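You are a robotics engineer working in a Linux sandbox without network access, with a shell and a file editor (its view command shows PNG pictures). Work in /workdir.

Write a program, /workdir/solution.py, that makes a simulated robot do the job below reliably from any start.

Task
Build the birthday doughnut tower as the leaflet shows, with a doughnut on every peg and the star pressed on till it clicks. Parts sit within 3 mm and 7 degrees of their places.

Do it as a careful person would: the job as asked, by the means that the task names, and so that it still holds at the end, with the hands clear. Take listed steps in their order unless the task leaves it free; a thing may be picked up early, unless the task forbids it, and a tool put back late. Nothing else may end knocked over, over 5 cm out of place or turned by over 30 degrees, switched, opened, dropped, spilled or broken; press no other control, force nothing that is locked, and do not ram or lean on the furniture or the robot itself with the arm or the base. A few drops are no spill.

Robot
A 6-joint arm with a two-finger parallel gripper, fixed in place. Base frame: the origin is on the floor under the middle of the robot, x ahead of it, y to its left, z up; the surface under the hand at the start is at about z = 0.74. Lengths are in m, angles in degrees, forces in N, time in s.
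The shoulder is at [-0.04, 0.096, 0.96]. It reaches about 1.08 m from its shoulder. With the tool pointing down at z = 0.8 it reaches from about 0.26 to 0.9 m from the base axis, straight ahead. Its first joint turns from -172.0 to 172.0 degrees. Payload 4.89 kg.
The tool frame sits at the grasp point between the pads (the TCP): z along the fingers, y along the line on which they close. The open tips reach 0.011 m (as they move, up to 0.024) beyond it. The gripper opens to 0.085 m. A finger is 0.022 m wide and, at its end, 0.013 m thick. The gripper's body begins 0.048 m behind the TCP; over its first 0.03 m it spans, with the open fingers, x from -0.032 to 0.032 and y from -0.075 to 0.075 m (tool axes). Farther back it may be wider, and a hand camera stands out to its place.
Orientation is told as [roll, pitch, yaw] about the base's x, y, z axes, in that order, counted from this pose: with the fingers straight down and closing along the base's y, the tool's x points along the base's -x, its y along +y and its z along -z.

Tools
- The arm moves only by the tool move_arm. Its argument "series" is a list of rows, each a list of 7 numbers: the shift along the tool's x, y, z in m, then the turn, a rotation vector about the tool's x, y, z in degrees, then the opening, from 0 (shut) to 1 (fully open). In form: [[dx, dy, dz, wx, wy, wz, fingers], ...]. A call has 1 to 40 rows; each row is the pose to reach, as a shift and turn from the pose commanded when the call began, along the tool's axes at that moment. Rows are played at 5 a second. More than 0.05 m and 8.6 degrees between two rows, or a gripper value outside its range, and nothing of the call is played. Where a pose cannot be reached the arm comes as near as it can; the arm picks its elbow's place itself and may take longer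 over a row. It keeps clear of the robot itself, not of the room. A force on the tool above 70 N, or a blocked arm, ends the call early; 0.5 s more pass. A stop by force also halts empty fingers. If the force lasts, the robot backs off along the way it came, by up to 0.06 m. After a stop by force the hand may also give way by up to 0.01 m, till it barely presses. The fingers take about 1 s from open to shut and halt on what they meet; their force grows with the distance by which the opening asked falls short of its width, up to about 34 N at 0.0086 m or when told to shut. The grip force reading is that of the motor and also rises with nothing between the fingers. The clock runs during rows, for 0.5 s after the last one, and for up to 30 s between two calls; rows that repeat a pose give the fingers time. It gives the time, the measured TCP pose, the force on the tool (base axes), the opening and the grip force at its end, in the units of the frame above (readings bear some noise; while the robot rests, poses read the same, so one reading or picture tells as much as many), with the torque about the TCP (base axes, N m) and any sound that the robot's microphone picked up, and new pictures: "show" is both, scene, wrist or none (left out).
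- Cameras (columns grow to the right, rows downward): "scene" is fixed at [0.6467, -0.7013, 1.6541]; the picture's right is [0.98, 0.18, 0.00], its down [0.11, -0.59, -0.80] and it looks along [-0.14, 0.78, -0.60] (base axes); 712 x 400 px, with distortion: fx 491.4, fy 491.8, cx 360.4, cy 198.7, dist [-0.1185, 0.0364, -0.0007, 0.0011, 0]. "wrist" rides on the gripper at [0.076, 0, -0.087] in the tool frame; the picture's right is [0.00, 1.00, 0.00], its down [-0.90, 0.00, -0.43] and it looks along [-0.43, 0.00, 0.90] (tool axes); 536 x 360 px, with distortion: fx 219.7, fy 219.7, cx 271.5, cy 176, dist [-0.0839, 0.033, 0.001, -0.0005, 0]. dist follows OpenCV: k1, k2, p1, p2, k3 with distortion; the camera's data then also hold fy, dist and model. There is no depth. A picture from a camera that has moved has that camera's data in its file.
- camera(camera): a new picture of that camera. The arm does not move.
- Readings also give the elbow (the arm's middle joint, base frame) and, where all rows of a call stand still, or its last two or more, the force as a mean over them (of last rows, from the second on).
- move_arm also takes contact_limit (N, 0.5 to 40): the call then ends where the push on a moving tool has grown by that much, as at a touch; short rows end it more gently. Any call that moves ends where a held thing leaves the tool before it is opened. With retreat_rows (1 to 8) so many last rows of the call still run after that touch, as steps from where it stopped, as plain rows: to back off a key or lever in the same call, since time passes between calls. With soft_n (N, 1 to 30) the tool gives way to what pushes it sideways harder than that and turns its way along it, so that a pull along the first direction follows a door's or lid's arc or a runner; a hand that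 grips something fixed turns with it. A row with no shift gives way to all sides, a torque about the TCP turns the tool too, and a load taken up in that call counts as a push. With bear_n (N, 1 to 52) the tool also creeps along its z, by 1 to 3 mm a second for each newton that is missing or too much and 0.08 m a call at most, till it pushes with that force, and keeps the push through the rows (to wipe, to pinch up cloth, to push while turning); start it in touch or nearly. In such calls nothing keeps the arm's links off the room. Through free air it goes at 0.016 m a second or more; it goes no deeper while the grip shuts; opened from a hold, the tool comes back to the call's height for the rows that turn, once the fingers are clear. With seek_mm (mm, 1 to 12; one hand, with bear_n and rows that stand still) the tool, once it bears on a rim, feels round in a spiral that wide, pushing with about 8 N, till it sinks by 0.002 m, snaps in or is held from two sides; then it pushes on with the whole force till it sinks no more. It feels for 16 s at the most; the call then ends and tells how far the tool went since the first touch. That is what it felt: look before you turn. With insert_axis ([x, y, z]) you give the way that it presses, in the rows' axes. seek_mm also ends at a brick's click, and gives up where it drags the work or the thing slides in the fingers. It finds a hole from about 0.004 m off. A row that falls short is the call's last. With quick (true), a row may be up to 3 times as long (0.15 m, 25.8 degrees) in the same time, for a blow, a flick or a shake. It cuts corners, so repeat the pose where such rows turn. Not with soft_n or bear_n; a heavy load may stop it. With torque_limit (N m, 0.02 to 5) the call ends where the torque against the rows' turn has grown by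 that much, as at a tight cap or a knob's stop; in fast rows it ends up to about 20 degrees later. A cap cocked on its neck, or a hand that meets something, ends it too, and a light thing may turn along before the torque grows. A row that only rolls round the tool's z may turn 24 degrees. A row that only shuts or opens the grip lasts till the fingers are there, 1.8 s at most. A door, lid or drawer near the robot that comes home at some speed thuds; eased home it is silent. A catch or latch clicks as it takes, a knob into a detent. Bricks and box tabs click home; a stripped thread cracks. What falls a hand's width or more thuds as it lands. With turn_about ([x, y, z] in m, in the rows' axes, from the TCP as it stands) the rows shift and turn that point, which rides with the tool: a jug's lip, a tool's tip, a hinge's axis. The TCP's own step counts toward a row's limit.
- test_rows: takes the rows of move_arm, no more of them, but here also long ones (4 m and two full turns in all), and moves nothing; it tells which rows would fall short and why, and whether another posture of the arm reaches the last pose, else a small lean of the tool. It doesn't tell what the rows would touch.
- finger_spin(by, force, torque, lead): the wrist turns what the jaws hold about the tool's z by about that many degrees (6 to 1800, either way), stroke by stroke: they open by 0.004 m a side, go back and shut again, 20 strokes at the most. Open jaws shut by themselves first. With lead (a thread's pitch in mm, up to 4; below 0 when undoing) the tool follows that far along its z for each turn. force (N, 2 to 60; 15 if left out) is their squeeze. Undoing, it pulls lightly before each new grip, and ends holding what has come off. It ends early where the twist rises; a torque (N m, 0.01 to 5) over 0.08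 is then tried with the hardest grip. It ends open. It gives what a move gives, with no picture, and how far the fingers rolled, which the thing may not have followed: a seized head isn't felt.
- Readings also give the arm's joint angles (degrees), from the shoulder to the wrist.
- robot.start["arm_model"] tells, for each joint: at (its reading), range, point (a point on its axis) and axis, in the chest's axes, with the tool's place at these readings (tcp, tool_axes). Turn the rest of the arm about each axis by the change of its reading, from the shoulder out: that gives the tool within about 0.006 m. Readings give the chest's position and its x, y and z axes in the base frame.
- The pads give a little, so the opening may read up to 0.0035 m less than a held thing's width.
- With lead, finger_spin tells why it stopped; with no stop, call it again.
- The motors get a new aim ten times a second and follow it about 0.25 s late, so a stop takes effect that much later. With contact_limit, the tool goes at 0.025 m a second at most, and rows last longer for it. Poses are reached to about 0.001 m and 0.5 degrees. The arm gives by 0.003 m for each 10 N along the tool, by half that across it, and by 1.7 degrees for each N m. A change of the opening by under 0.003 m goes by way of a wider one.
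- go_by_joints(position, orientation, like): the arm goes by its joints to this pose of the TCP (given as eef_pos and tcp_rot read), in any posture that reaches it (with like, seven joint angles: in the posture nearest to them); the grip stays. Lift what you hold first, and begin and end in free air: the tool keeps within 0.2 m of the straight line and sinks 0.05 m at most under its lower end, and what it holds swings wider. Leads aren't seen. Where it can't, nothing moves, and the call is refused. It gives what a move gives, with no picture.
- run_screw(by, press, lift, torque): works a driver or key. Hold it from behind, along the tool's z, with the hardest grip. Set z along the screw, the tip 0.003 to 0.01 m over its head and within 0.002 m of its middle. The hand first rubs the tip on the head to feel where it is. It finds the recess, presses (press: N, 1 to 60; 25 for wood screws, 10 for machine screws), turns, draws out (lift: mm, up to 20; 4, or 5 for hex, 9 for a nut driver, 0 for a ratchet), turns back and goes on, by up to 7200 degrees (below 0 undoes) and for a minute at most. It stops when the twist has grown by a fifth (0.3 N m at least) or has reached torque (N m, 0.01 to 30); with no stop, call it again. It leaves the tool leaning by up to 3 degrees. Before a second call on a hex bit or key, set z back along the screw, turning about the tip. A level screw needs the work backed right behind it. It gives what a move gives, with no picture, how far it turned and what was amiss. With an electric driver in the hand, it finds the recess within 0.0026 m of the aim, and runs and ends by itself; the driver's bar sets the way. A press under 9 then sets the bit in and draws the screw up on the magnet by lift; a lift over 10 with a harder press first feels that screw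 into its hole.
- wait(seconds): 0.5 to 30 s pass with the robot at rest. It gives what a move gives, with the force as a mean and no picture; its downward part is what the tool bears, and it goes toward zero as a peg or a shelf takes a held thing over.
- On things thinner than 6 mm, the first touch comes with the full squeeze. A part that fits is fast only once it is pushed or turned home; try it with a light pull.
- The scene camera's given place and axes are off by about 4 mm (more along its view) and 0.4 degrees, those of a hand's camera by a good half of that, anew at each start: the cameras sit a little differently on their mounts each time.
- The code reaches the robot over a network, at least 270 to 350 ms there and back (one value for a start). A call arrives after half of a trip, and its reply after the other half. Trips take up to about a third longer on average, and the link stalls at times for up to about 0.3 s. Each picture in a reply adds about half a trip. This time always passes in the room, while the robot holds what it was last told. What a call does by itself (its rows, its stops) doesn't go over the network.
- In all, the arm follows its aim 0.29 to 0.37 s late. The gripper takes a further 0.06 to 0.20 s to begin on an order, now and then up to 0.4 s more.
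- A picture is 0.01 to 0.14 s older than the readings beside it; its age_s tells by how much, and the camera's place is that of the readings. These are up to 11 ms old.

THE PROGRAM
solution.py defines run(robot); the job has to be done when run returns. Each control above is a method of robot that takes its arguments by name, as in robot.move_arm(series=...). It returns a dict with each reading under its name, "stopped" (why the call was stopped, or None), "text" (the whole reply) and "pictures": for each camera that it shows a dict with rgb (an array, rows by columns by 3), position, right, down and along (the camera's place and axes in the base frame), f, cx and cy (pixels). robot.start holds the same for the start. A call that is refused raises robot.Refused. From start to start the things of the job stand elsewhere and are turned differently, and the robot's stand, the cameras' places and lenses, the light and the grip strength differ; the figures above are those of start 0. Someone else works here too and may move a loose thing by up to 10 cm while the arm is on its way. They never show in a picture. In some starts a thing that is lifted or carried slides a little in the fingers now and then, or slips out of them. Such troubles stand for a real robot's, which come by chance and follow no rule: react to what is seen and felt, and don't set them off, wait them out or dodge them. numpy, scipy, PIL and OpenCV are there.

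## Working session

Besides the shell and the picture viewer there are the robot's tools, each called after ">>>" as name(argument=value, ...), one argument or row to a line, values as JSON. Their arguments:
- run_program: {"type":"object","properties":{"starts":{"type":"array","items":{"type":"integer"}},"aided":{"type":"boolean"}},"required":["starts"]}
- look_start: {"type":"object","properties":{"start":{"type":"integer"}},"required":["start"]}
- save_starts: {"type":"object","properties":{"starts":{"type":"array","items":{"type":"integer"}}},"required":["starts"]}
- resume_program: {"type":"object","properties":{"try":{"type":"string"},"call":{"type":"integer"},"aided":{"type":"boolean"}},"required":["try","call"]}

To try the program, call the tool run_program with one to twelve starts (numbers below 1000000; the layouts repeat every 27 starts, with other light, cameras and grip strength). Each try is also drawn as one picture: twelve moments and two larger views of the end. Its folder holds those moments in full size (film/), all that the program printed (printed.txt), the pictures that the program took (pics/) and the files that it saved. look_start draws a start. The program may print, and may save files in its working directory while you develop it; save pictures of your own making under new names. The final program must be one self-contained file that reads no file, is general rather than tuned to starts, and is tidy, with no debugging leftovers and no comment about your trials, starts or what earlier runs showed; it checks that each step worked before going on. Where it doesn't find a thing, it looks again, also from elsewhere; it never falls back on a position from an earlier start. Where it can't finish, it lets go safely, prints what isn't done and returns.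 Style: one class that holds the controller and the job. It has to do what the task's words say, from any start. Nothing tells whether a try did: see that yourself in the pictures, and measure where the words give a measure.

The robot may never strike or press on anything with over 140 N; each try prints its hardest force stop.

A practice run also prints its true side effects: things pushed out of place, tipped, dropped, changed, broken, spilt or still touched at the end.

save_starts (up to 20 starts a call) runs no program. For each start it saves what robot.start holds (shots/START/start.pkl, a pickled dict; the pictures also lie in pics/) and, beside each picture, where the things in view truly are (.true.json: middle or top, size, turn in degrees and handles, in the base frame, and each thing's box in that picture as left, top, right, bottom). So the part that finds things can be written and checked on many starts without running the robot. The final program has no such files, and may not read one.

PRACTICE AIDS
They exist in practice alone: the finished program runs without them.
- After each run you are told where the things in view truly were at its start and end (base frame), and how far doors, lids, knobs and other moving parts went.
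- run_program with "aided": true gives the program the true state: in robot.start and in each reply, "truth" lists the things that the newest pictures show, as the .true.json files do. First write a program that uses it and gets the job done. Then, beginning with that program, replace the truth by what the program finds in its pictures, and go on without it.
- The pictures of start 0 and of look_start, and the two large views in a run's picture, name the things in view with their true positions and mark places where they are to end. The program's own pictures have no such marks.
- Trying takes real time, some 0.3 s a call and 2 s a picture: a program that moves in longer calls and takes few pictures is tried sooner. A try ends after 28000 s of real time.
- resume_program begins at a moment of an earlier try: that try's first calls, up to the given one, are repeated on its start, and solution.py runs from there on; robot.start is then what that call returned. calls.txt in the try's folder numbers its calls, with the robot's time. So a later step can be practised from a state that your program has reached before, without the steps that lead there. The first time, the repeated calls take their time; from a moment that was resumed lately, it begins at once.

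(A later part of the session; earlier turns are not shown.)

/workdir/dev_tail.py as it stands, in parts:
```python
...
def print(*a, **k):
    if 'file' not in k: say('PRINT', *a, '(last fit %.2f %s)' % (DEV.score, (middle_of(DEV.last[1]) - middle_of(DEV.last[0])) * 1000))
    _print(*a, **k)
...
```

>>> run_program(
  starts=[0,8],
  aided=true,
)

```text
start 0: the program ran to its end; ended at 1481 s after 541 calls; force stops 0; side effects: none; picture: runs/010_start0/film.png
truly, at the start (base frame, m): round tower base middle [0.402, 0.399, 0.758], turned 50.0 degrees; long pillar middle [0.563, 0.484, 0.783], turned -82.0 degrees; middle plate middle [0.667, 0.309, 0.762], turned -145.0 degrees; short pillar middle [0.524, 0.519, 0.761], turned 168.0 degrees; top plate middle [0.656, 0.058, 0.779], turned -118.0 degrees; chocolate doughnut middle [-0.013, 0.821, 0.751], turned 104.0 degrees; chocolate doughnut middle [0.194, 0.602, 0.755], turned 93.0 degrees; chocolate doughnut middle [0.356, 0.893, 0.751], turned 59.0 degrees; chocolate doughnut middle [0.351, 0.654, 0.755], turned -150.0 degrees; chocolate doughnut middle [0.32, 0.808, 0.751], turned -118.0 degrees; chocolate doughnut middle [0.258, 0.934, 0.751], turned -56.0 degrees; chocolate doughnut middle [0.09, 0.706, 0.755], turned -13.0 degrees; chocolate doughnut middle [0.247, 0.654, 0.755], turned -55.0 degrees; pink doughnut middle [0.037, 0.654, 0.755], turned 135.0 degrees; pink doughnut middle [0.247, 0.549, 0.755], turned 146.0 degrees; pink doughnut middle [0.194, 0.706, 0.755], turned -108.0 degrees
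truly, at the end (base frame, m): round tower base middle [0.402, 0.399, 0.758], turned 50.0 degrees; middle plate middle [0.402, 0.399, 0.821], turned -131.0 degrees; short pillar middle [0.402, 0.399, 0.851], turned -132.0 degrees; top plate middle [0.402, 0.399, 0.899], turned -42.0 degrees; chocolate doughnut middle [0.43, 0.486, 0.767], turned 18.0 degrees; chocolate doughnut middle [0.374, 0.312, 0.767], turned 37.0 degrees; chocolate doughnut middle [0.322, 0.358, 0.767], turned 107.0 degrees; chocolate doughnut middle [0.442, 0.319, 0.767], turned -178.0 degrees; chocolate doughnut middle [0.36, 0.479, 0.767], turned -166.0 degrees; chocolate doughnut middle [0.482, 0.44, 0.767], turned -9.0 degrees; chocolate doughnut middle [0.316, 0.427, 0.767], turned -70.0 degrees; chocolate doughnut middle [0.486, 0.371, 0.767], turned -118.0 degrees; pink doughnut middle [0.398, 0.452, 0.825], turned 141.0 degrees; pink doughnut middle [0.454, 0.403, 0.825], turned 65.0 degrees; pink doughnut middle [0.407, 0.346, 0.825], turned -92.0 degrees; pink doughnut middle [0.349, 0.395, 0.825], turned -75.0 degrees
Setback: the star slipped out of the fingers.
The tower is built, and the star has clicked.

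start 8: the program ran to its end; ended at 5 s after 3 calls; force stops 0; side effects: none; picture: runs/010_start8/film.png
truly, at the start (base frame, m): round tower base middle [0.59, 0.409, 0.758], turned -48.0 degrees; long pillar middle [0.749, 0.189, 0.792], turned -99.0 degrees; middle plate middle [0.91, 0.267, 0.762], turned -133.0 degrees; short pillar middle [0.669, 0.238, 0.77], turned 144.0 degrees; top plate middle [0.861, 0.053, 0.779], turned 157.0 degrees; chocolate doughnut middle [0.304, 0.911, 0.751], turned 143.0 degrees; chocolate doughnut middle [0.612, 0.794, 0.751], turned -46.0 degrees; chocolate doughnut middle [0.354, 0.759, 0.755], turned -161.0 degrees; chocolate doughnut middle [0.564, 0.654, 0.755], turned -150.0 degrees; chocolate doughnut middle [0.407, 0.497, 0.755], turned -66.0 degrees; chocolate doughnut middle [0.407, 0.811, 0.755], turned 51.0 degrees; chocolate doughnut middle [0.221, 0.77, 0.751], turned -53.0 degrees; chocolate doughnut middle [0.459, 0.654, 0.755], turned -55.0 degrees; pink doughnut middle [0.25, 0.654, 0.755], turned 135.0 degrees; pink doughnut middle [0.459, 0.549, 0.755], turned 146.0 degrees; pink doughnut middle [0.407, 0.706, 0.755], turned -108.0 degrees
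truly, at the end (base frame, m): round tower base middle [0.59, 0.409, 0.758], turned -48.0 degrees; long pillar middle [0.749, 0.189, 0.792], turned -99.0 degrees; middle plate middle [0.91, 0.267, 0.762], turned -133.0 degrees; short pillar middle [0.669, 0.238, 0.77], turned 144.0 degrees; top plate middle [0.861, 0.053, 0.779], turned 157.0 degrees; chocolate doughnut middle [0.304, 0.911, 0.751], turned 143.0 degrees; chocolate doughnut middle [0.612, 0.794, 0.751], turned -46.0 degrees; chocolate doughnut middle [0.354, 0.759, 0.755], turned -161.0 degrees; chocolate doughnut middle [0.564, 0.654, 0.755], turned -150.0 degrees; chocolate doughnut middle [0.407, 0.497, 0.755], turned -66.0 degrees; chocolate doughnut middle [0.407, 0.811, 0.755], turned 51.0 degrees; chocolate doughnut middle [0.221, 0.77, 0.751], turned -53.0 degrees; chocolate doughnut middle [0.459, 0.654, 0.755], turned -55.0 degrees; pink doughnut middle [0.25, 0.654, 0.755], turned 135.0 degrees; pink doughnut middle [0.459, 0.549, 0.755], turned 146.0 degrees; pink doughnut middle [0.407, 0.706, 0.755], turned -108.0 degrees
ld()
         ~~~~~~~^^
  File "solution.py", line 1482, in build
    self.slide(raised(self.command, 0.08), 0.02)
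    ~~~~~~~~~~^^^^^^^^^^^^^^^^^^^^^^^^^^^^^^^^^^
  File "solution.py", line 1520, in g
    r = f(self, *a, **k)
  File "solution.py", line 994, in slide
    if not self.play([*glide(start, goal, step, 4), goal], **options)['stopped']:
           ~~~~~~~~~^^^^^^^^^^^^^^^^^^^^^^^^^^^^^^^^^^^^^^^^^^^^^^^^^
  File "solution.py", line 987, in play
    raise RuntimeError(f'the arm was stopped: {stopped}')
RuntimeError: the arm was stopped: out of reach, approached as far as the arm can
```

```bash
cd /workdir; cat runs/010_start0/dev.txt | cut -c1-170; cat runs/010_start8/dev.txt | head -20; python -c "
import pickle;d=pickle.load(open('runs/010_start8/dev.pkl','rb'))
for k,o in d['log'].items(): print(k,o['eef_pos'],o['tcp_rot'],o['joint angles'],o['text'][-300:] if k else '')"
```

```text
 25    74   33 stock [3, 5, 7, 9, 11, 13, 15, 17, 19, 21, 23, 25] [413.5 421.3] lacking {}
 25    74   33     middle plate [666.3 309.8 755.9] tilt 0 score 0.84 ERR [-0.7  0.8  0.9] tilt 0/0 yaw -0.3
 25    74   33     top plate [655.8  59.2 784.6] tilt 0 score 0.95 ERR [-0.2  1.2  1.1] tilt 0/0
 25    74   33     long pillar [562.6 485.1 773.6] tilt 0 score 0.76 ERR [-0.4  1.1  1.1] tilt 0/0 yaw 0.9
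 25    74   33     short pillar [523.6 520.2 757.7] tilt 0 score 0.83 ERR [-0.4  1.2  1.2] tilt 0/0 yaw 0.1
 25    74   33     star [505.9 128.  784.9] tilt 0 score 0.68 
 25    74   33 room 6 mount [ 3.5 -1.4  3.7] [ 0.2 -0.2 -0.1] [401.2 399.8 740.4] 139.5 ERR [-0.8  0.8  0.4] tilt 0/0 yaw -0.5
 31   119   34 stock [27, 29, 31] [562.6 485.1] lacking {}
 31   119   34     long pillar [562.7 485.1 773.5] tilt 0 score 0.78 ERR [-0.3  1.1  1. ] tilt 0/0 yaw -0.8
 31   119   34     short pillar [523.7 520.3 757.6] tilt 0 score 0.74 ERR [-0.3  1.3  1.1] tilt 0/0 yaw -0.3
 32   122   35 plan long pillar [562.7 485.1 773.5] cost 0.0+0.1+0.0 w 24/40/33 tilts 0 0 tcp [ 0.   0.  48.2]
 35   133   35   standoff score 0.72 [-0.1 -0.1  0.1] ERR [-0.3  1.1  1.1] tilt 0/0 yaw 0.4
 39   142   35   grip w 24.1 d [-0.4  0.7  0.6] [ 0.4 -0.2  0.1] score 0.73 ERR [-0.2  1.2 -0. ] tilt 0/0 yaw -0.1
 41   147   35   grip w 24.1 d [ 0.1  0.4 -1. ] [ 0.1 -0.8  0. ] score 0.57 ERR [ 0.2  0.9 -1.6] tilt 1/0 yaw -0.4
 41   147   35   tower True score 0.93 [-0.1  0.1]
 43   152   35   lower 3 N: 0.9 [0.1 0.8] [0.6, -0.5, 0.3]
 44   153   35   lower 15 N: 0.8 [0.2 0.9] [-2.7, -2.1, 13.1]
 48   160   35   sits True long pillar 0 [0.8 0.1 1.4] tilt 0 yaw 1.5 score 0.72 ERR [-1.4  1.2  2.2] tilt 0/0 yaw 1.1
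 55   184   35   tower True score 0.94 [-0.1 -0.4]
 55   184   35   tower True score 0.91 [-0.1  0.1]
 55   184   36   sits True long pillar 0 [ 0.5 -0.2  0.1] tilt 0 yaw -1.1 score 0.75 ERR [-1.   1.2  0.9] tilt 0/0 yaw -1.5
 62   206   36 stock [58, 60, 62] [194.3 602.5] lacking {}
 62   206   36     pink [194.2 707.  756.9] tilt 0 score 0.86 ERR [0.2 1.  1.6] tilt 0/0
 62   206   36     pink [ 95.9 573.5 756.9] tilt 0 score 0.86 
 62   206   36     pink [246.  550.3 757.2] tilt 0 score 0.84 ERR [-1.   1.3  1.8] tilt 0/0
 62   206   36     chocolate [246.1 654.7 756.6] tilt 0 score 0.77 ERR [-0.9  0.7  1.2] tilt 0/0
 62   206   36     white [141.9 654.8 757.4] tilt 0 score 0.73 
 62   206   36     chocolate [194.2 602.6 756.5] tilt 0 score 0.73 ERR [0.2 0.6 1.1] tilt 0/0
 62   206   36 plan chocolate [194.2 602.6 756.5] cost 0.0+0.1+0.0 w 55/71/64 tilts 0 0 tcp [ 0.   0.  24.7]
 65   215   36   standoff score 0.81 [-0.2  0.4 -1.1] ERR [0.  1.  0.1] tilt 1/0
 69   224   37   grip w 55.0 d [-0.3  0.5 -0.1] [-0.   0.8  0. ] score 0.81 ERR [-1. -0. -0.] tilt 1/1
 71   230   37   grip w 55.0 d [0.1 0.3 0.1] [-0.  -0.9  0. ] score 0.73 ERR [-1.6  0.8  0.1] tilt 1/1
 71   230   37   tower True score 0.92 [0.  0.3]
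 73   235   37   lower 3 N: -0.0 [ 0.9 -0.5] [0.4, -0.3, 0.7]
 77   242   37   sits True chocolate 2 [-0.6  0.3 -0.9] tilt 0 yaw -20.3 score 0.82 ERR [-0.3  1.5 -0.4] tilt 0/0
 77   242   37 plan chocolate [246.1 654.7 756.6] cost 0.0+0.1+0.0 w 55/71/64 tilts 0 0 tcp [ 0.   0.  24.7]
 80   250   37   standoff score 0.74 [ 0.3  0.4 -0.7] ERR [-0.5  1.1  0.5] tilt 0/0
 84   259   37   grip w 55.5 d [-1.8  0.7 -0.7] [ 0.  -1.7 -0. ] score 0.83 ERR [-1.9  0.8  0.6] tilt 2/0
 86   267   37   grip w 55.5 d [ 0.6  0.1 -0.1] [-0. -0. -0.] score 0.68 ERR [-1.2  0.8  0.8] tilt 0/2
 86   267   37   tower True score 0.65 [0.1 0.3]
 88   272   37   lower 3 N: -0.7 [-0.7  0.6] [-0.8, 0.0, -0.5]
 92   278   37   sits True chocolate 4 [ 1.3  0.7 -0.7] tilt 0 yaw -20.7 score 0.76 ERR [ 0.4  1.3 -0.2] tilt 0/0
 98   300   38 stock [94, 96, 98] [ 89.9 706.4] lacking {}
 98   300   38     pink [193.7 706.6 756.9] tilt 0 score 0.89 ERR [-0.3  0.6  1.5] tilt 0/0
 98   300   38     pink [ 37.1 655.  756.5] tilt 0 score 0.88 ERR [0.1 1.  1.1] tilt 0/0
 98   300   38     chocolate [ 89.6 707.2 756.3] tilt 0 score 0.72 ERR [-0.4  1.2  1. ] tilt 0/0
 98   300   38     white [141.4 654.9 757.4] tilt 0 score 0.72 
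 98   300   38 plan chocolate [ 89.6 707.2 756.3] cost 0.0+0.4+0.0 w 55/66/64 tilts 0 0 tcp [ 0.   0.  24.7]
101   309   38   standoff score 0.75 [-0.4  0.4 -0.9] ERR [-0.8  1.6  0. ] tilt 1/0
105   318   38   grip w 55.0 d [ 1.1  0.3 -1.1] [-0.   0.5  0. ] score 0.77 ERR [-1.2  0.6 -0.5] tilt 1/0
107   325   38   grip w 55.0 d [ 0.2  0.2 -0. ] [ 0.  -0.1  0. ] score 0.63 ERR [-1.2  0.9 -0.3] tilt 0/0
107   325   38   tower True score 0.78 [ 0.  -0.1]
109   330   38   lower 3 N: 0.3 [0.6 0.2] [0.0, 0.2, 1.2]
113   337   38   sits True chocolate 0 [ 0.4 -0.5 -0.4] tilt 0 yaw -11.4 score 0.76 ERR [-0.4  1.2  0.1] tilt 0/0
120   360   39 stock [116, 118, 120] [351.2 655.1] lacking {}
120   360   39     chocolate [351.  655.  756.1] tilt 0 score 0.72 ERR [-0.   1.   0.7] tilt 0/0
120   360   39 plan chocolate [351.  655.  756.1] cost 0.5+0.0+0.0 w 55/71/64 tilts 0 0 tcp [ 0.   0.  27.2]
123   369   39   standoff score 0.70 [ 0.2  0.8 -0.8] ERR [ 0.2  1.8 -0.1] tilt 1/0
127   378   39   grip w 55.7 d [ 0.5  0.7 -1.2] [0.  0.3 0. ] score 0.73 ERR [-0.4  0.7 -0.4] tilt 1/0
129   389   40   grip w 55.7 d [-0.4  0.3  0.7] [ 0.1 -0.3  0. ] score 0.67 ERR [-1.8  1.2  0.4] tilt 0/1
129   389   40   tower True score 0.75 [-0.3 -0.1]
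131   393   40   lower 3 N: -0.0 [0.6 0.4] [0.4, -0.1, 0.8]
135   400   40   sits True chocolate 3 [ 0.3 -0.   0.1] tilt 0 yaw -19.9 score 0.73 ERR [-0.1  0.8  0.6] tilt 0/0
142   421   40 stock [138, 140, 142] [-13.7 822.6] lacking {}
142   421   40     chocolate [-13.9 821.7 752.4] tilt 0 score 0.83 ERR [-0.9  0.7  1. ] tilt 0/0
142   421   40     white [105.2 863.9 753.5] tilt 0 score 0.77 
142   421   41 plan chocolate [-13.9 821.7 752.4] cost 0.2+0.5+0.0 w 55/71/64 tilts 7 8 tcp [-1.7  0.  24.6]
145   431   43   standoff score 0.81 [ 0.1  0.5 -0.6] ERR [-0.8  1.2  0.4] tilt 0/0
149   441   43   grip w 55.1 d [ 0.5  0.1 -0.2] [-0.1  0.5  0. ] score 0.80 ERR [-0.5 -0.1  0.2] tilt 1/0
151   452   47   grip w 54.5 d [ 1.5  0.2 -0.9] [-0.   0.6  0. ] score 0.64 ERR [ 0.4  0.1 -1.7] tilt 1/0
151   452   47   tower True score 0.76 [-0.4  1. ]
153   456   47   lower 3 N: 1.4 [-0.2  0.6] [-0.1, 1.1, 0.0]
157   463   47   sits True chocolate 6 [ 0.5 -2.4 -1.1] tilt 0 yaw -21.4 score 0.77 ERR [ 0.2  1.5 -0.6] tilt 0/0
163   484   47 stock [159, 161, 163] [319.9 808.7] lacking {}
163   484   47     chocolate [355.7 893.9 752.3] tilt 0 score 0.76 ERR [-0.3  0.9  0.9] tilt 0/0
163   484   47     chocolate [320.  808.9 752.4] tilt 0 score 0.68 ERR [-0.   0.9  1. ] tilt 0/0
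163   484   47 plan chocolate [320.  808.9 752.4] cost 0.0+0.0+0.0 w 55/71/64 tilts 0 0 tcp [ 0.   0.  24.7]
166   494   47   standoff score 0.66 [-0.4  0.7 -0.5] ERR [-0.4  1.6  0.5] tilt 0/0
170   504   47   grip w 55.2 d [-0.7  0.6  0. ] [0. 0. 0.] score 0.71 ERR [-1.9  0.7 -0.2] tilt 0/0
172   510   48   grip w 55.2 d [1.3 0.3 0. ] [0.  0.1 0. ] score 0.64 ERR [-0.2  1.2  0. ] tilt 0/1
172   510   48   tower True score 0.74 [0.1 0.5]
174   515   48   lower 3 N: -0.2 [0.3 0.4] [-0.2, 0.2, 1.4]
178   521   48   sits True chocolate 7 [ 0.1 -0.8 -0.7] tilt 0 yaw -40.9 score 0.70 ERR [ 0.8  1.6 -0.2] tilt 0/0
178   521   48 plan chocolate [355.7 893.9 752.3] cost 1.0+0.1+0.3 w 55/71/64 tilts 15 15 tcp [-4.1  0.  26.7]
181   530   48   standoff score 0.85 [ 0.2  0.6 -0.8] ERR [-0.1  1.5  0.1] tilt 0/0
185   539   48   grip w 55.3 d [ 2.8  0.2 -2.6] [-0.   1.3  0. ] score 0.70 ERR [ 0.4  0.6 -1.6] tilt 1/0
187   547   48   grip w 55.3 d [-0.1  0.   0. ] [-0.1  0.4  0. ] score 0.73 ERR [-0.  -0.1 -2. ] tilt 1/1
187   547   48   tower True score 0.68 [-0.4 -0.3]
189   552   48   lower 3 N: 1.7 [1. 1.] [-0.5, 0.5, 0.2]
193   558   49   sits True chocolate 1 [ 1.8 -2.5 -0.2] tilt 0 yaw -29.6 score 0.83 ERR [-0.7  1.   0.3] tilt 0/0
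199   580   49 stock [195, 197, 199] [257.5 934.4] lacking {}
199   580   49     chocolate [256.8 934.9 752.6] tilt 0 score 0.73 ERR [-1.2  0.9  1.2] tilt 0/0
199   580   49 plan chocolate [256.8 934.9 752.6] cost 1.0+0.5+0.3 w 55/71/64 tilts 15 15 tcp [-4.1  0.  26.7]
202   592   49   standoff score 0.77 [ 0.2  0.6 -0.6] ERR [-1.   1.5  0.6] tilt 0/0
206   601   49   grip w 54.7 d [ 1.3  0.2 -1.2] [-0.  -0.3 -0. ] score 0.72 ERR [-0.3  0.7 -1. ] tilt 0/0
208   609   50   grip w 54.7 d [-0.9 -0.1  0.6] [-0.  -0.1  0. ] score 0.80 ERR [-0.9  0.4 -0.3] tilt 0/0
208   609   50   tower True score 0.48 [-0.3  0.1]
210   614   50   lower 3 N: 0.9 [0.1 0.4] [-0.8, 0.5, 0.6]
214   621   50   sits True chocolate 5 [ 0.9 -0.3  0.2] tilt 0 yaw -21.4 score 0.77 ERR [-1.1  1.4  0.7] tilt 0/0
221   640   50   tower True score 0.67 [-0.7  0.4]
221   640   50   tower True score 0.67 [-0.   0.7]
221   640   50   sits True chocolate 2 [-0.1  0.7  1. ] tilt 0 yaw -19.7 score 0.75 ERR [-0.9  1.5  1.5] tilt 0/0
221   640   51   sits False chocolate 4 [1.7 1.6 1.1] tilt 0 yaw -18.4 score 0.74 ERR [-0.5  0.9  1.7] tilt 0/0
221   640   51   NOT CONFIRMED chocolate score 0.74
221   640   51   sits True chocolate 0 [ 0.4 -0.   0.9] tilt 0 yaw -9.0 score 0.73 ERR [-0.7  0.8  1.4] tilt 0/0
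221   640   51   sits True chocolate 3 [0.8 0.4 0.8] tilt 0 yaw -21.0 score 0.75 ERR [-0.7  0.8  1.3] tilt 0/0
221   640   51   sits True chocolate 6 [ 0.8 -1.4  0.9] tilt 0 yaw -20.2 score 0.78 ERR [-0.7  1.   1.4] tilt 0/0
221   640   51   sits True chocolate 7 [ 0.4 -0.3  0.7] tilt 0 yaw -41.7 score 0.73 ERR [0.2 1.4 1.2] tilt 0/0
221   640   51   sits False chocolate 1 [ 1.2 -2.9  0.8] tilt 0 yaw -28.9 score 0.74 ERR [0.  0.9 1.3] tilt 0/0
221   640   51   NOT CONFIRMED chocolate score 0.74
221   640   51   sits True chocolate 5 [ 0.4 -0.3  0.8] tilt 0 yaw -19.4 score 0.79 ERR [-0.7  1.2  1.4] tilt 0/0
227   660   52 stock [223, 225, 227] [321.1 358.8] lacking {}
227   660   52     chocolate [321.9 361.6 768.7] tilt 0 score 0.71 ERR [-0.1  0.6  1.3] tilt 0/0
227   660   52   sits False chocolate 1 [ 1.1 -2.7  0.8] tilt 0 yaw -32.9 score 0.71 ERR [-0.1  0.6  1.3] tilt 0/0
227   660   52 plan chocolate [321.9 361.6 768.7] cost 0.0+0.2+0.2 w 55/71/64 tilts 0 0 tcp [ 0.   0.  24.7]
230   668   52   standoff score 0.79 [-0.5  0.2 -0.7] ERR [-0.5  0.8  0.6] tilt 0/0
234   678   52   grip w 55.3 d [0.2 0.5 0.1] [0.  1.3 0. ] score 0.75 ERR [-1.5  0.3 -0.8] tilt 1/0
236   682   52   grip w 55.3 d [ 0.3  0.1 -0. ] [-0.  -0.1  0. ] score 0.75 ERR [-1.1  1.1 -0.3] tilt 0/2
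236   682   52   tower True score 0.62 [-1.1 -0.3]
238   686   52   lower 3 N: 0.3 [ 0.  -0.7] [-0.1, -0.6, 0.2]
242   694   52   sits True chocolate 1 [ 0.2 -0.4 -0.9] tilt 0 yaw -39.9 score 0.80 ERR [-0.8  1.3 -0.4] tilt 0/0
248   714   53 stock [244, 246, 248] [486.8 372. ] lacking {}
248   714   53     chocolate [485.1 371.6 768.6] tilt 0 score 0.77 ERR [0.1 0.6 1.3] tilt 0/0
248   714   53   sits True chocolate 4 [1.1 1.4 0.7] tilt 0 yaw -23.6 score 0.77 ERR [0.1 0.6 1.3] tilt 0/0
254   733   53   tower True score 0.73 [0.4 0.1]
254   733   53   tower True score 0.73 [-0.1  0.5]
254   733   54   sits True chocolate 2 [-0.1  0.8  0.9] tilt 0 yaw -20.3 score 0.75 ERR [-1.   1.5  1.4] tilt 0/0
254   733   54   sits True chocolate 0 [0.3 0.1 0.9] tilt 0 yaw -8.1 score 0.72 ERR [-0.7  0.6  1.4] tilt 0/0
254   733   54   sits True chocolate 3 [0.8 0.5 0.6] tilt 0 yaw -19.7 score 0.75 ERR [-0.7  0.7  1.1] tilt 0/0
254   733   54   sits True chocolate 6 [ 0.7 -1.3  0.9] tilt 0 yaw -19.2 score 0.78 ERR [-0.7  0.9  1.4] tilt 0/0
254   733   54   sits True chocolate 7 [ 0.3 -0.2  0.7] tilt 0 yaw -39.6 score 0.74 ERR [0.3 1.3 1.2] tilt 0/0
254   733   54   sits True chocolate 5 [ 0.3 -0.2  0.9] tilt 0 yaw -20.9 score 0.79 ERR [-0.7  1.1  1.4] tilt 0/0
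254   733   55   sits True chocolate 1 [-0.4 -0.2  0.7] tilt 0 yaw -39.8 score 0.75 ERR [-0.5  0.8  1.2] tilt 0/0
254   733   55   sits False chocolate 4 [1.7 1.5 0.9] tilt 0 yaw -22.0 score 0.75 ERR [-0.5  0.9  1.4] tilt 0/0
254   733   55   NOT CONFIRMED chocolate score 0.75
260   754   55 stock [256, 258, 260] [485.1 371.6] lacking {}
260   754   55     chocolate [485.2 371.7 768.7] tilt 0 score 0.76 ERR [0.2 0.7 1.3] tilt 0/0
260   754   55   sits True chocolate 4 [1.  1.3 0.8] tilt 0 yaw -21.9 score 0.76 ERR [0.2 0.7 1.3] tilt 0/0
266   772   56   tower True score 0.73 [0.2 0. ]
266   772   56   tower True score 0.73 [-0.1  0.2]
266   772   56   sits True chocolate 2 [-0.3  0.9  0.7] tilt 0 yaw -20.4 score 0.75 ERR [-0.9  1.2  1.2] tilt 0/0
266   772   56   sits True chocolate 0 [0.3 0.2 0.8] tilt 0 yaw -8.7 score 0.73 ERR [-0.7  0.6  1.3] tilt 0/0
266   772   57   sits True chocolate 3 [0.5 0.5 0.5] tilt 0 yaw -18.8 score 0.75 ERR [-0.6  0.5  1. ] tilt 0/0
266   772   57   sits True chocolate 6 [ 0.7 -1.4  0.5] tilt 0 yaw -18.6 score 0.77 ERR [-0.6  0.9  1.1] tilt 0/0
266   772   57   sits True chocolate 7 [ 0.4 -0.2  0.6] tilt 0 yaw -39.4 score 0.74 ERR [0.2 1.3 1.2] tilt 0/0
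266   772   57   sits True chocolate 5 [ 0.2 -0.3  0.6] tilt 0 yaw -21.4 score 0.79 ERR [-0.5  1.   1.1] tilt 0/0
266   772   57   sits True chocolate 1 [-0.5 -0.1  0.4] tilt 0 yaw -38.9 score 0.74 ERR [-0.5  0.6  0.9] tilt 0/0
266   772   57   sits True chocolate 4 [1.5 1.6 0.8] tilt 0 yaw -19.9 score 0.74 ERR [-0.3  0.7  1.4] tilt 0/0
272   793   59 stock [268, 270, 272] [666.3 309.8] lacking {}
272   793   59     middle plate [666.3 309.9 755.5] tilt 0 score 0.93 ERR [-0.7  0.9  0.5] tilt 0/0 yaw -0.3
272   793   60 plan middle plate [666.3 309.9 755.5] cost 0.0+0.0+0.0 w 30/46/39 tilts 0 0 tcp [ 0.   0.  33.2]
275   805   60   standoff score 0.97 [-0.1  0.1  0.2] ERR [-0.7  1.1  0.7] tilt 0/0 yaw -0.3
279   814   60   grip w 29.8 d [0.3 1.2 0.9] [-0.2  0.2 -0.1] score 0.97 ERR [-0.1  0.9 -0.7] tilt 0/0 yaw -0.3
281   820   60   grip w 29.8 d [-0.3 -0.1  2.8] [ 0.1 -0.  -0.7] score 0.96 ERR [-1.   1.  -1.1] tilt 0/0 yaw 0.3
281   820   61   tower True score 0.89 [-0.1  0.1]
283   826   61   lower 3 N: 0.2 [ 0.2 -0.5] [-0.6, 1.1, 0.9]
284   828   61   lower 15 N: 0.1 [ 0.2 -0.5] [-1.1, 1.8, 6.6]
288   836   61   sits True middle plate 0 [-0.4  0.   0.2] tilt 0 yaw 0.3 score 0.86 ERR [-0.5  1.5  0.5] tilt 0/0 yaw -0.2
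294   857   61   tower True score 0.85 [-0.7 -0.4]
294   857   62   tower True score 0.89 [ 0.1 -0.1]
294   857   62   sits True middle plate 0 [-0.4  0.3  0.2] tilt 0 yaw 0.3 score 0.95 ERR [-0.6  1.3  0.6] tilt 0/0 yaw -0.1
294   857   62 plan pink [ 95.9 573.5 756.9] cost 0.0+0.0+0.0 w 55/71/64 tilts 0 0 tcp [ 0.   0.  24.7]
297   868   62   standoff score 0.80 [ 0.1 -0.  -0.4] 
301   877   62   grip w 55.2 d [-1.7  0.9 -0.2] [-0.  -0.3  0. ] score 0.88 
303   883   63   grip w 55.2 d [-0.   0.1  0.3] [-0.  -0.8 -0. ] score 0.75 
303   883   63   tower True score 0.84 [ 0.  -0.4]
305   888   63   lower 3 N: -0.1 [0.6 0.4] [0.1, -0.3, 1.3]
309   895   63   sits True pink 1 [ 0.1 -0.1 -0. ] tilt 0 yaw -11.7 score 0.85 
309   895   63 plan pink [246.  550.3 757.2] cost 0.0+0.1+0.0 w 55/71/64 tilts 0 0 tcp [ 0.   0.  24.7]
312   903   63   standoff score 0.82 [-0.1  0.2 -0.1] ERR [-1.1  1.5  1.7] tilt 0/0
316   912   63   grip w 55.1 d [-0.2  0.5 -0. ] [0.  0.2 0. ] score 0.89 ERR [-1.2  1.2 -1.1] tilt 0/0
318   919   64   grip w 55.1 d [0.3 0.3 1.1] [-0.  -0.8  0. ] score 0.79 ERR [-0.4  0.5  0.6] tilt 1/0
318   919   64   tower True score 0.84 [-0.   0.1]
320   924   64   lower 3 N: -1.1 [0.4 0.4] [-0.1, -0.1, 0.6]
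324   931   64   sits True pink 3 [ 0.5  0.7 -0.5] tilt 0 yaw -21.0 score 0.84 ERR [-0.2  1.   0. ] tilt 0/0
324   931   64 plan pink [ 37.1 655.  756.5] cost 0.0+0.5+0.1 w 55/71/64 tilts 0 0 tcp [ 0.   0.  24.7]
327   940   64   standoff score 0.83 [-0.5  0.1 -0.1] ERR [-0.4  1.1  1. ] tilt 0/0
331   949   64   grip w 54.7 d [-1.   0.7  0.1] [-0.  -0.5  0. ] score 0.85 ERR [-1.   0.2 -0.7] tilt 1/0
333   956   64   grip w 54.7 d [-0.1  0.1 -0.1] [ 0.1 -0.1  0. ] score 0.83 ERR [-0.9  1.2 -0.6] tilt 0/0
333   956   64   tower True score 0.83 [-0.5  0.6]
335   961   64   lower 3 N: -0.4 [-0.1  0.7] [-0.2, 1.0, 0.5]
339   968   65   sits True pink 0 [ 0.2  0.6 -0.1] tilt 0 yaw 39.9 score 0.84 ERR [-0.6  1.1  0.5] tilt 0/0
339   968   65 plan pink [193.7 706.6 756.9] cost 0.0+0.0+0.2 w 55/71/64 tilts 0 0 tcp [ 0.   0.  24.7]
342   976   65   standoff score 0.84 [ 0.2  0.9 -0.1] ERR [-0.1  1.4  1.4] tilt 0/0
346   986   65   grip w 55.4 d [-0.2  0.9  1.2] [-0.  -0.2  0. ] score 0.83 ERR [-1.   1.  -0.5] tilt 0/0
348   993   65   grip w 55.4 d [0.2 0.1 0.3] [ 0.  -0.1  0. ] score 0.78 ERR [-0.5  1.6 -0.4] tilt 0/0
348   993   65   tower True score 0.86 [-0.5  0.1]
350   998   65   lower 3 N: 0.2 [0.3 0.4] [1.4, -0.7, 1.1]
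354  1004   65   sits True pink 2 [ 0.4 -0.2  1. ] tilt 0 yaw 40.1 score 0.89 ERR [-0.8  1.1  1.5] tilt 0/0
360  1024   66   tower True score 0.84 [-0.8  0. ]
360  1024   66   tower True score 0.87 [0.2 0.2]
360  1024   66   sits True pink 1 [0.2 0.1 1.1] tilt 0 yaw -11.1 score 0.92 
360  1024   66   sits True pink 3 [-0.9  0.4  0.9] tilt 0 yaw -21.8 score 0.89 ERR [-0.8  0.9  1.5] tilt 0/0
360  1024   66   sits True pink 0 [0.2 0.2 1.2] tilt 0 yaw 39.7 score 0.87 ERR [-0.3  0.8  1.7] tilt 0/0
360  1024   67   sits True pink 2 [ 0.3 -0.4  1.2] tilt 0 yaw 41.1 score 0.87 ERR [-0.8  0.9  1.7] tilt 0/0
360  1024   67 plan short pillar [523.7 520.3 757.6] cost 0.4+0.1+0.1 w 24/40/33 tilts 0 0 tcp [ 0.   0.  38.2]
363  1034   67   standoff score 0.71 [ 0.9 -0.4  0.1] ERR [0.6 0.9 1.2] tilt 0/0 yaw 0.4
367  1042   67   grip w 23.9 d [-1.3  0.2  2.2] [0.  1.5 0. ] score 0.75 ERR [-1.3 -0.2  1.4] tilt 1/0 yaw -0.1
369  1049   67   grip w 23.9 d [-2.1  0.2  1.7] [0.  0.6 0. ] score 0.56 ERR [-3.5  0.2  3.8] tilt 1/1 yaw 0.3
369  1049   68   tower True score 0.85 [-0.2  0.2]
371  1053   68   lower 3 N: 9.0 [-0.3  0.3] [-0.7, 0.0, 0.1]
372  1055   68   lower 15 N: -3.4 [ 0.3 -0.1] [-1.6, 0.7, 2.8]
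376  1062   68   sits True short pillar 0 [ 0.5  0.1 -1.2] tilt 0 yaw 1.1 score 0.86 ERR [-0.2  1.  -0.3] tilt 0/0 yaw 1.6
382  1083   68   tower True score 0.85 [-1.  -0.1]
382  1083   69   tower True score 0.85 [0.  0.3]
382  1083   69   sits True short pillar 0 [0.5 0.7 0.1] tilt 0 yaw 0.5 score 0.73 ERR [-0.6  0.6  1. ] tilt 0/0 yaw 1.1
388  1105   70 stock [384, 386, 388] [655.8  59.2] lacking {}
388  1105   70     top plate [655.9  59.  784.7] tilt 0 score 0.94 ERR [-0.1  1.   1.2] tilt 0/0
388  1105   71 plan top plate [655.9  59.  784.7] cost 0.0+0.0+0.1 w 10/26/19 tilts 0 0 tcp [ 0.   0.  58.5]
391  1117   71   standoff score 0.95 [ 0.6 -0.  -0.5] ERR [0.5 1.  0.6] tilt 0/0
395  1126   71   grip w 10.5 d [0.1 0.6 0.2] [-0.1 -0.5  0. ] score 0.99 ERR [-0.   0.4  0.4] tilt 1/0
397  1132   71   grip w 10.5 d [ 1.1  0.3 -1.3] [ 0.  -0.3 -0. ] score 0.73 ERR [ 0.4  0.8 -0.7] tilt 0/0
397  1132   71   tower True score 0.83 [ 0.2 -0.1]
399  1137   71   lower 3 N: 1.0 [0.2 1.1] [0.3, 1.0, 0.7]
402  1142   71   lower 3 N: 9.4 [0.5 1. ] [-0.3, -0.9, -0.2]
405  1147   71   lower 3 N: 10.2 [0.4 0.5] [-0.3, -0.5, -0.1]
408  1151   71   lower 3 N: 10.7 [0.6 0.7] [-0.1, -0.3, -0.3]
411  1156   71   lower 3 N: 11.0 [0.3 0.6] [0.4, -0.2, 0.0]
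414  1160   71   lower 3 N: 11.3 [ 1.  -0.1] [0.0, 0.4, 0.0]
417  1165   71   lower 3 N: 11.4 [ 0.2 -0.2] [-0.2, 0.8, 0.6]
420  1169   71   lower 3 N: 11.9 [0.6 0.5] [-0.2, -0.3, 0.9]
423  1174   71   lower 3 N: 11.7 [0.8 0.2] [-0.7, -0.4, 0.6]
426  1178   71   lower 3 N: 11.9 [0.6 0.2] [0.5, -0.2, 0.5]
429  1182   71   lower 3 N: 11.7 [ 0.6 -0. ] [0.1, -1.0, 1.1]
432  1187   72   lower 3 N: 11.8 [0.4 0.5] [-0.3, -1.0, 1.0]
435  1191   72   lower 3 N: 11.7 [1.2 0.6] [-0.4, 0.3, 0.9]
438  1196   72   lower 3 N: 11.4 [1.1 0.5] [-0.7, -0.5, -0.2]
441  1200   72   lower 3 N: 10.7 [1.5 0.8] [0.1, -1.5, 0.1]
444  1205   72   lower 3 N: 10.4 [1.5 0.8] [0.5, -1.0, 0.4]
447  1210   72   lower 3 N: 1.0 [0.9 1.2] [-0.9, -0.3, 0.2]
449  1213   72   lower 3 N: 1.0 [0.8 1.2] [-0.1, -0.6, -0.1]
450  1215   72   lower 15 N: 0.8 [1.2 1.6] [-0.9, -2.3, 12.0]
454  1222   72   sits True top plate 0 [ 0.1 -1.1 -0.2] tilt 0 yaw 30.0 score 0.95 ERR [-0.1  0.7  0.7] tilt 0/0
460  1243   72   tower True score 0.86 [-0.2  0.4]
460  1243   72   tower True score 0.90 [0.2 0.3]
460  1243   72   sits True top plate 0 [ 0.2 -1.1  0.2] tilt 0 yaw 29.3 score 0.96 ERR [-0.2  0.7  1.1] tilt 0/0
460  1243   72 plan white [141.4 654.9 757.4] cost 0.0+0.0+0.0 w 55/71/64 tilts 0 0 tcp [ 0.   0.  24.7]
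463  1254   72   standoff score 0.83 [0.  0.2 0. ] 
467  1263   72   grip w 55.1 d [0.6 0.9 0.3] [ 0.1 -0.7  0. ] score 0.69 
469  1270   73   grip w 55.1 d [ 1.   0.3 -1.9] [ 0.  -1.3  0. ] score 0.60 
469  1270   73   tower True score 0.89 [0.3 0.2]
471  1277   73   lower 3 N: 2.9 [0.8 0.5] [0.1, -0.5, 0.8]
475  1284   73   sits True white 0 [ 0.  -0.6  3.1] tilt 0 yaw -10.8 score 0.69 
475  1284   73 plan white [105.2 863.9 753.5] cost 0.0+0.0+0.3 w 55/71/64 tilts 0 0 tcp [ 0.   0.  24.7]
478  1293   73   standoff score 0.84 [-0.2  1.2 -0.1] 
482  1302   73   grip w 55.0 d [ 0.5  0.6 -0.4] [ 0. -0.  0.] score 0.75 
484  1310   73   grip w 55.0 d [ 0.6  0.3 -2.5] [ 0. -3.  0.] score 0.64 
484  1310   73   tower True score 0.85 [0.1 0.2]
486  1316   73   lower 3 N: 4.3 [0.5 1.2] [0.0, -0.4, 0.7]
487  1318   73   lower 6 N: 3.8 [0.3 0.5] [-0.2, -0.5, 0.8]
491  1324   73   sits True white 1 [ 0.4 -0.4  2.3] tilt 0 yaw -8.8 score 0.71 
497  1342   74   tower True score 0.83 [0.4 0.6]
497  1342   74   tower True score 0.71 [0.8 0.6]
497  1342   74   sits True white 0 [ 0.3 -0.7  0.8] tilt 0 yaw -9.9 score 0.66 
497  1342   74   sits True white 1 [1.  0.5 0.4] tilt 3 yaw -10.4 score 0.53 
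503  1362   75 stock [499, 501, 503] [505.9 128. ] lacking {}
503  1362   75     star [505.7 128.1 785.9] tilt 0 score 0.78 
503  1362   75 plan star [505.7 128.1 785.9] cost 0.0+0.1+0.6 w 6/22/15 tilts 0 0 tcp [ 0.   0.  58.4]
506  1371   75   standoff score 0.92 [-0.1  0.2 -0.1] 
510  1380   75   grip w 6.1 d [-0.1  0.1  0.7] [-0.  -0.8  0. ] score 0.57 
511  1383   75 STOPPED stopped in row 12: the held thing left the tool; the commanded pose is now the measured one [-0.2, -0.2, -0.8]
511  1383   75 PRINT Setback: the star slipped out of the fingers. (last fit 0.57 [ 0.   0.1 -0.7])
517  1406   78 stock [513, 515, 517] [456.  258.4] lacking {}
517  1406   78     star [438.4 176.  753.4] tilt 106 score 0.81 
517  1406   78 plan star [438.4 176.  753.4] cost 4.0+0.9+5.0 w 18/29/60 tilts 17 90 tcp [-5.2 19.2 11. ]
520  1419   78   standoff score 0.85 [ 0.6 -0.  -0.3] 
524  1428   78   grip w 18.1 d [ 0.3  0.5 -0.2] [ 0.  -0.2 -0. ] score 0.64 
526  1438   79   grip w 18.1 d [-1.2  0.1  0.5] [-0.  -0.4 -0.1] score 0.66 
526  1438   79   tower True score 0.93 [1.2 0.8]
528  1443   79 HEARD snap
528  1443   79   lower 3 N: -1.5 [ 0.2 -0.3] [-0.4, 0.1, 0.3]
529  1444   79   lower 15 N: -1.6 [ 0.2 -0.3] [1.0, 1.1, 5.5]
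533  1451   79   sits True star 0 [-0.3  1.9 -2.9] tilt 0 yaw -1.1 score 0.72 
540  1478   79   tower True score 0.75 [0.2 0.2]
540  1478   80   tower True score 0.86 [-0. -0.]
540  1478   80   sits True star 0 [-0.   0.  -0.1] tilt 0 yaw -0.9 score 0.64 
540  1478   80 PRINT The tower is built, and the star has clicked. (last fit 0.64 [0.3 0.1 0.1])
541  1481   80 END
  3     5    0 Traceback (most recent call last):
  File "solution.py", line 1473, in build
    self.learn_room()
    ~~~~~~~~~~~~~~~^^
  File "solution.py", line 1520, in g
    r = f(self, *a, **k)
  File "solution.py", line 1055, in learn_room
    views = self.survey()
  File "solution.py", line 1048, in survey
    self.travel(station, FULL_OPENING)
    ~~~~~~~~~~~^^^^^^^^^^^^^^^^^^^^^^^
  File "solution.py", line 1019, in travel
    self.play(route, opening)
    ~~~~~~~~~^^^^^^^^^^^^^^^^
  File "solution.py", line 987, in play
    raise RuntimeError(f'the arm was stopped: {stopped}')
RuntimeError: the arm was stopped: out of reach, approached as far as the arm can

During handling of the above exception, another exception occurred:

0 [0.0841, 0.4498, 1.0807] [0.0, 0.0, 0.0] [69.6, -7.8, 0.0, 106.3, 98.5, 90.0, 69.6] 
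1 [0.0841, 0.4498, 1.0807] [0.0, 0.0, 0.0] [69.6, -7.8, 0.0, 106.3, 98.5, 90.0, 69.6] 0.04, 0.01, -0.01]
width: 0.0854
grip_force: 0.1
joint angles: [69.6, -7.8, 0.0, 106.3, 98.5, 90.0, 69.6]
elbow: [0.032, -0.0513, 1.3831]
joints allow a turn about the tool's z of: [100.0, -240.0]
chest position: [-0.0001, -0.0, 0.9599]
chest axes: [[1.0, 0.0, 0.0], [0.0, 1.0, 0.0], [0.0, 0.0, 1.0]]
2 [0.17, 0.3802, 1.0798] [0.1, 0.1, 0.9] [54.0, -16.0, 0.0, 112.8, 96.8, 89.9, 53.1] 694]
out of reach, approached as far as the arm can: row 6 (row 6: the arm would meet the robot's body; short by 0.006 m and 0.0 degrees)
joints allow a turn about the tool's z of: [120.0, -220.0]
chest position: [-0.0001, -0.0, 0.9599]
chest axes: [[1.0, 0.0, 0.0], [0.0, 1.0, 0.0], [0.0, 0.0, 1.0]]
3 [0.17, 0.3801, 1.082] [0.1, 0.1, 1.0] [54.0, -16.0, 0.0, 112.5, 96.5, 89.9, 53.0] 664]
out of reach, approached as far as the arm can: row 1 (row 1: the arm would meet the robot's body; short by 0.013 m and 0.0 degrees)
joints allow a turn about the tool's z of: [120.0, -220.0]
chest position: [-0.0001, -0.0, 0.9599]
chest axes: [[1.0, 0.0, 0.0], [0.0, 1.0, 0.0], [0.0, 0.0, 1.0]]
```

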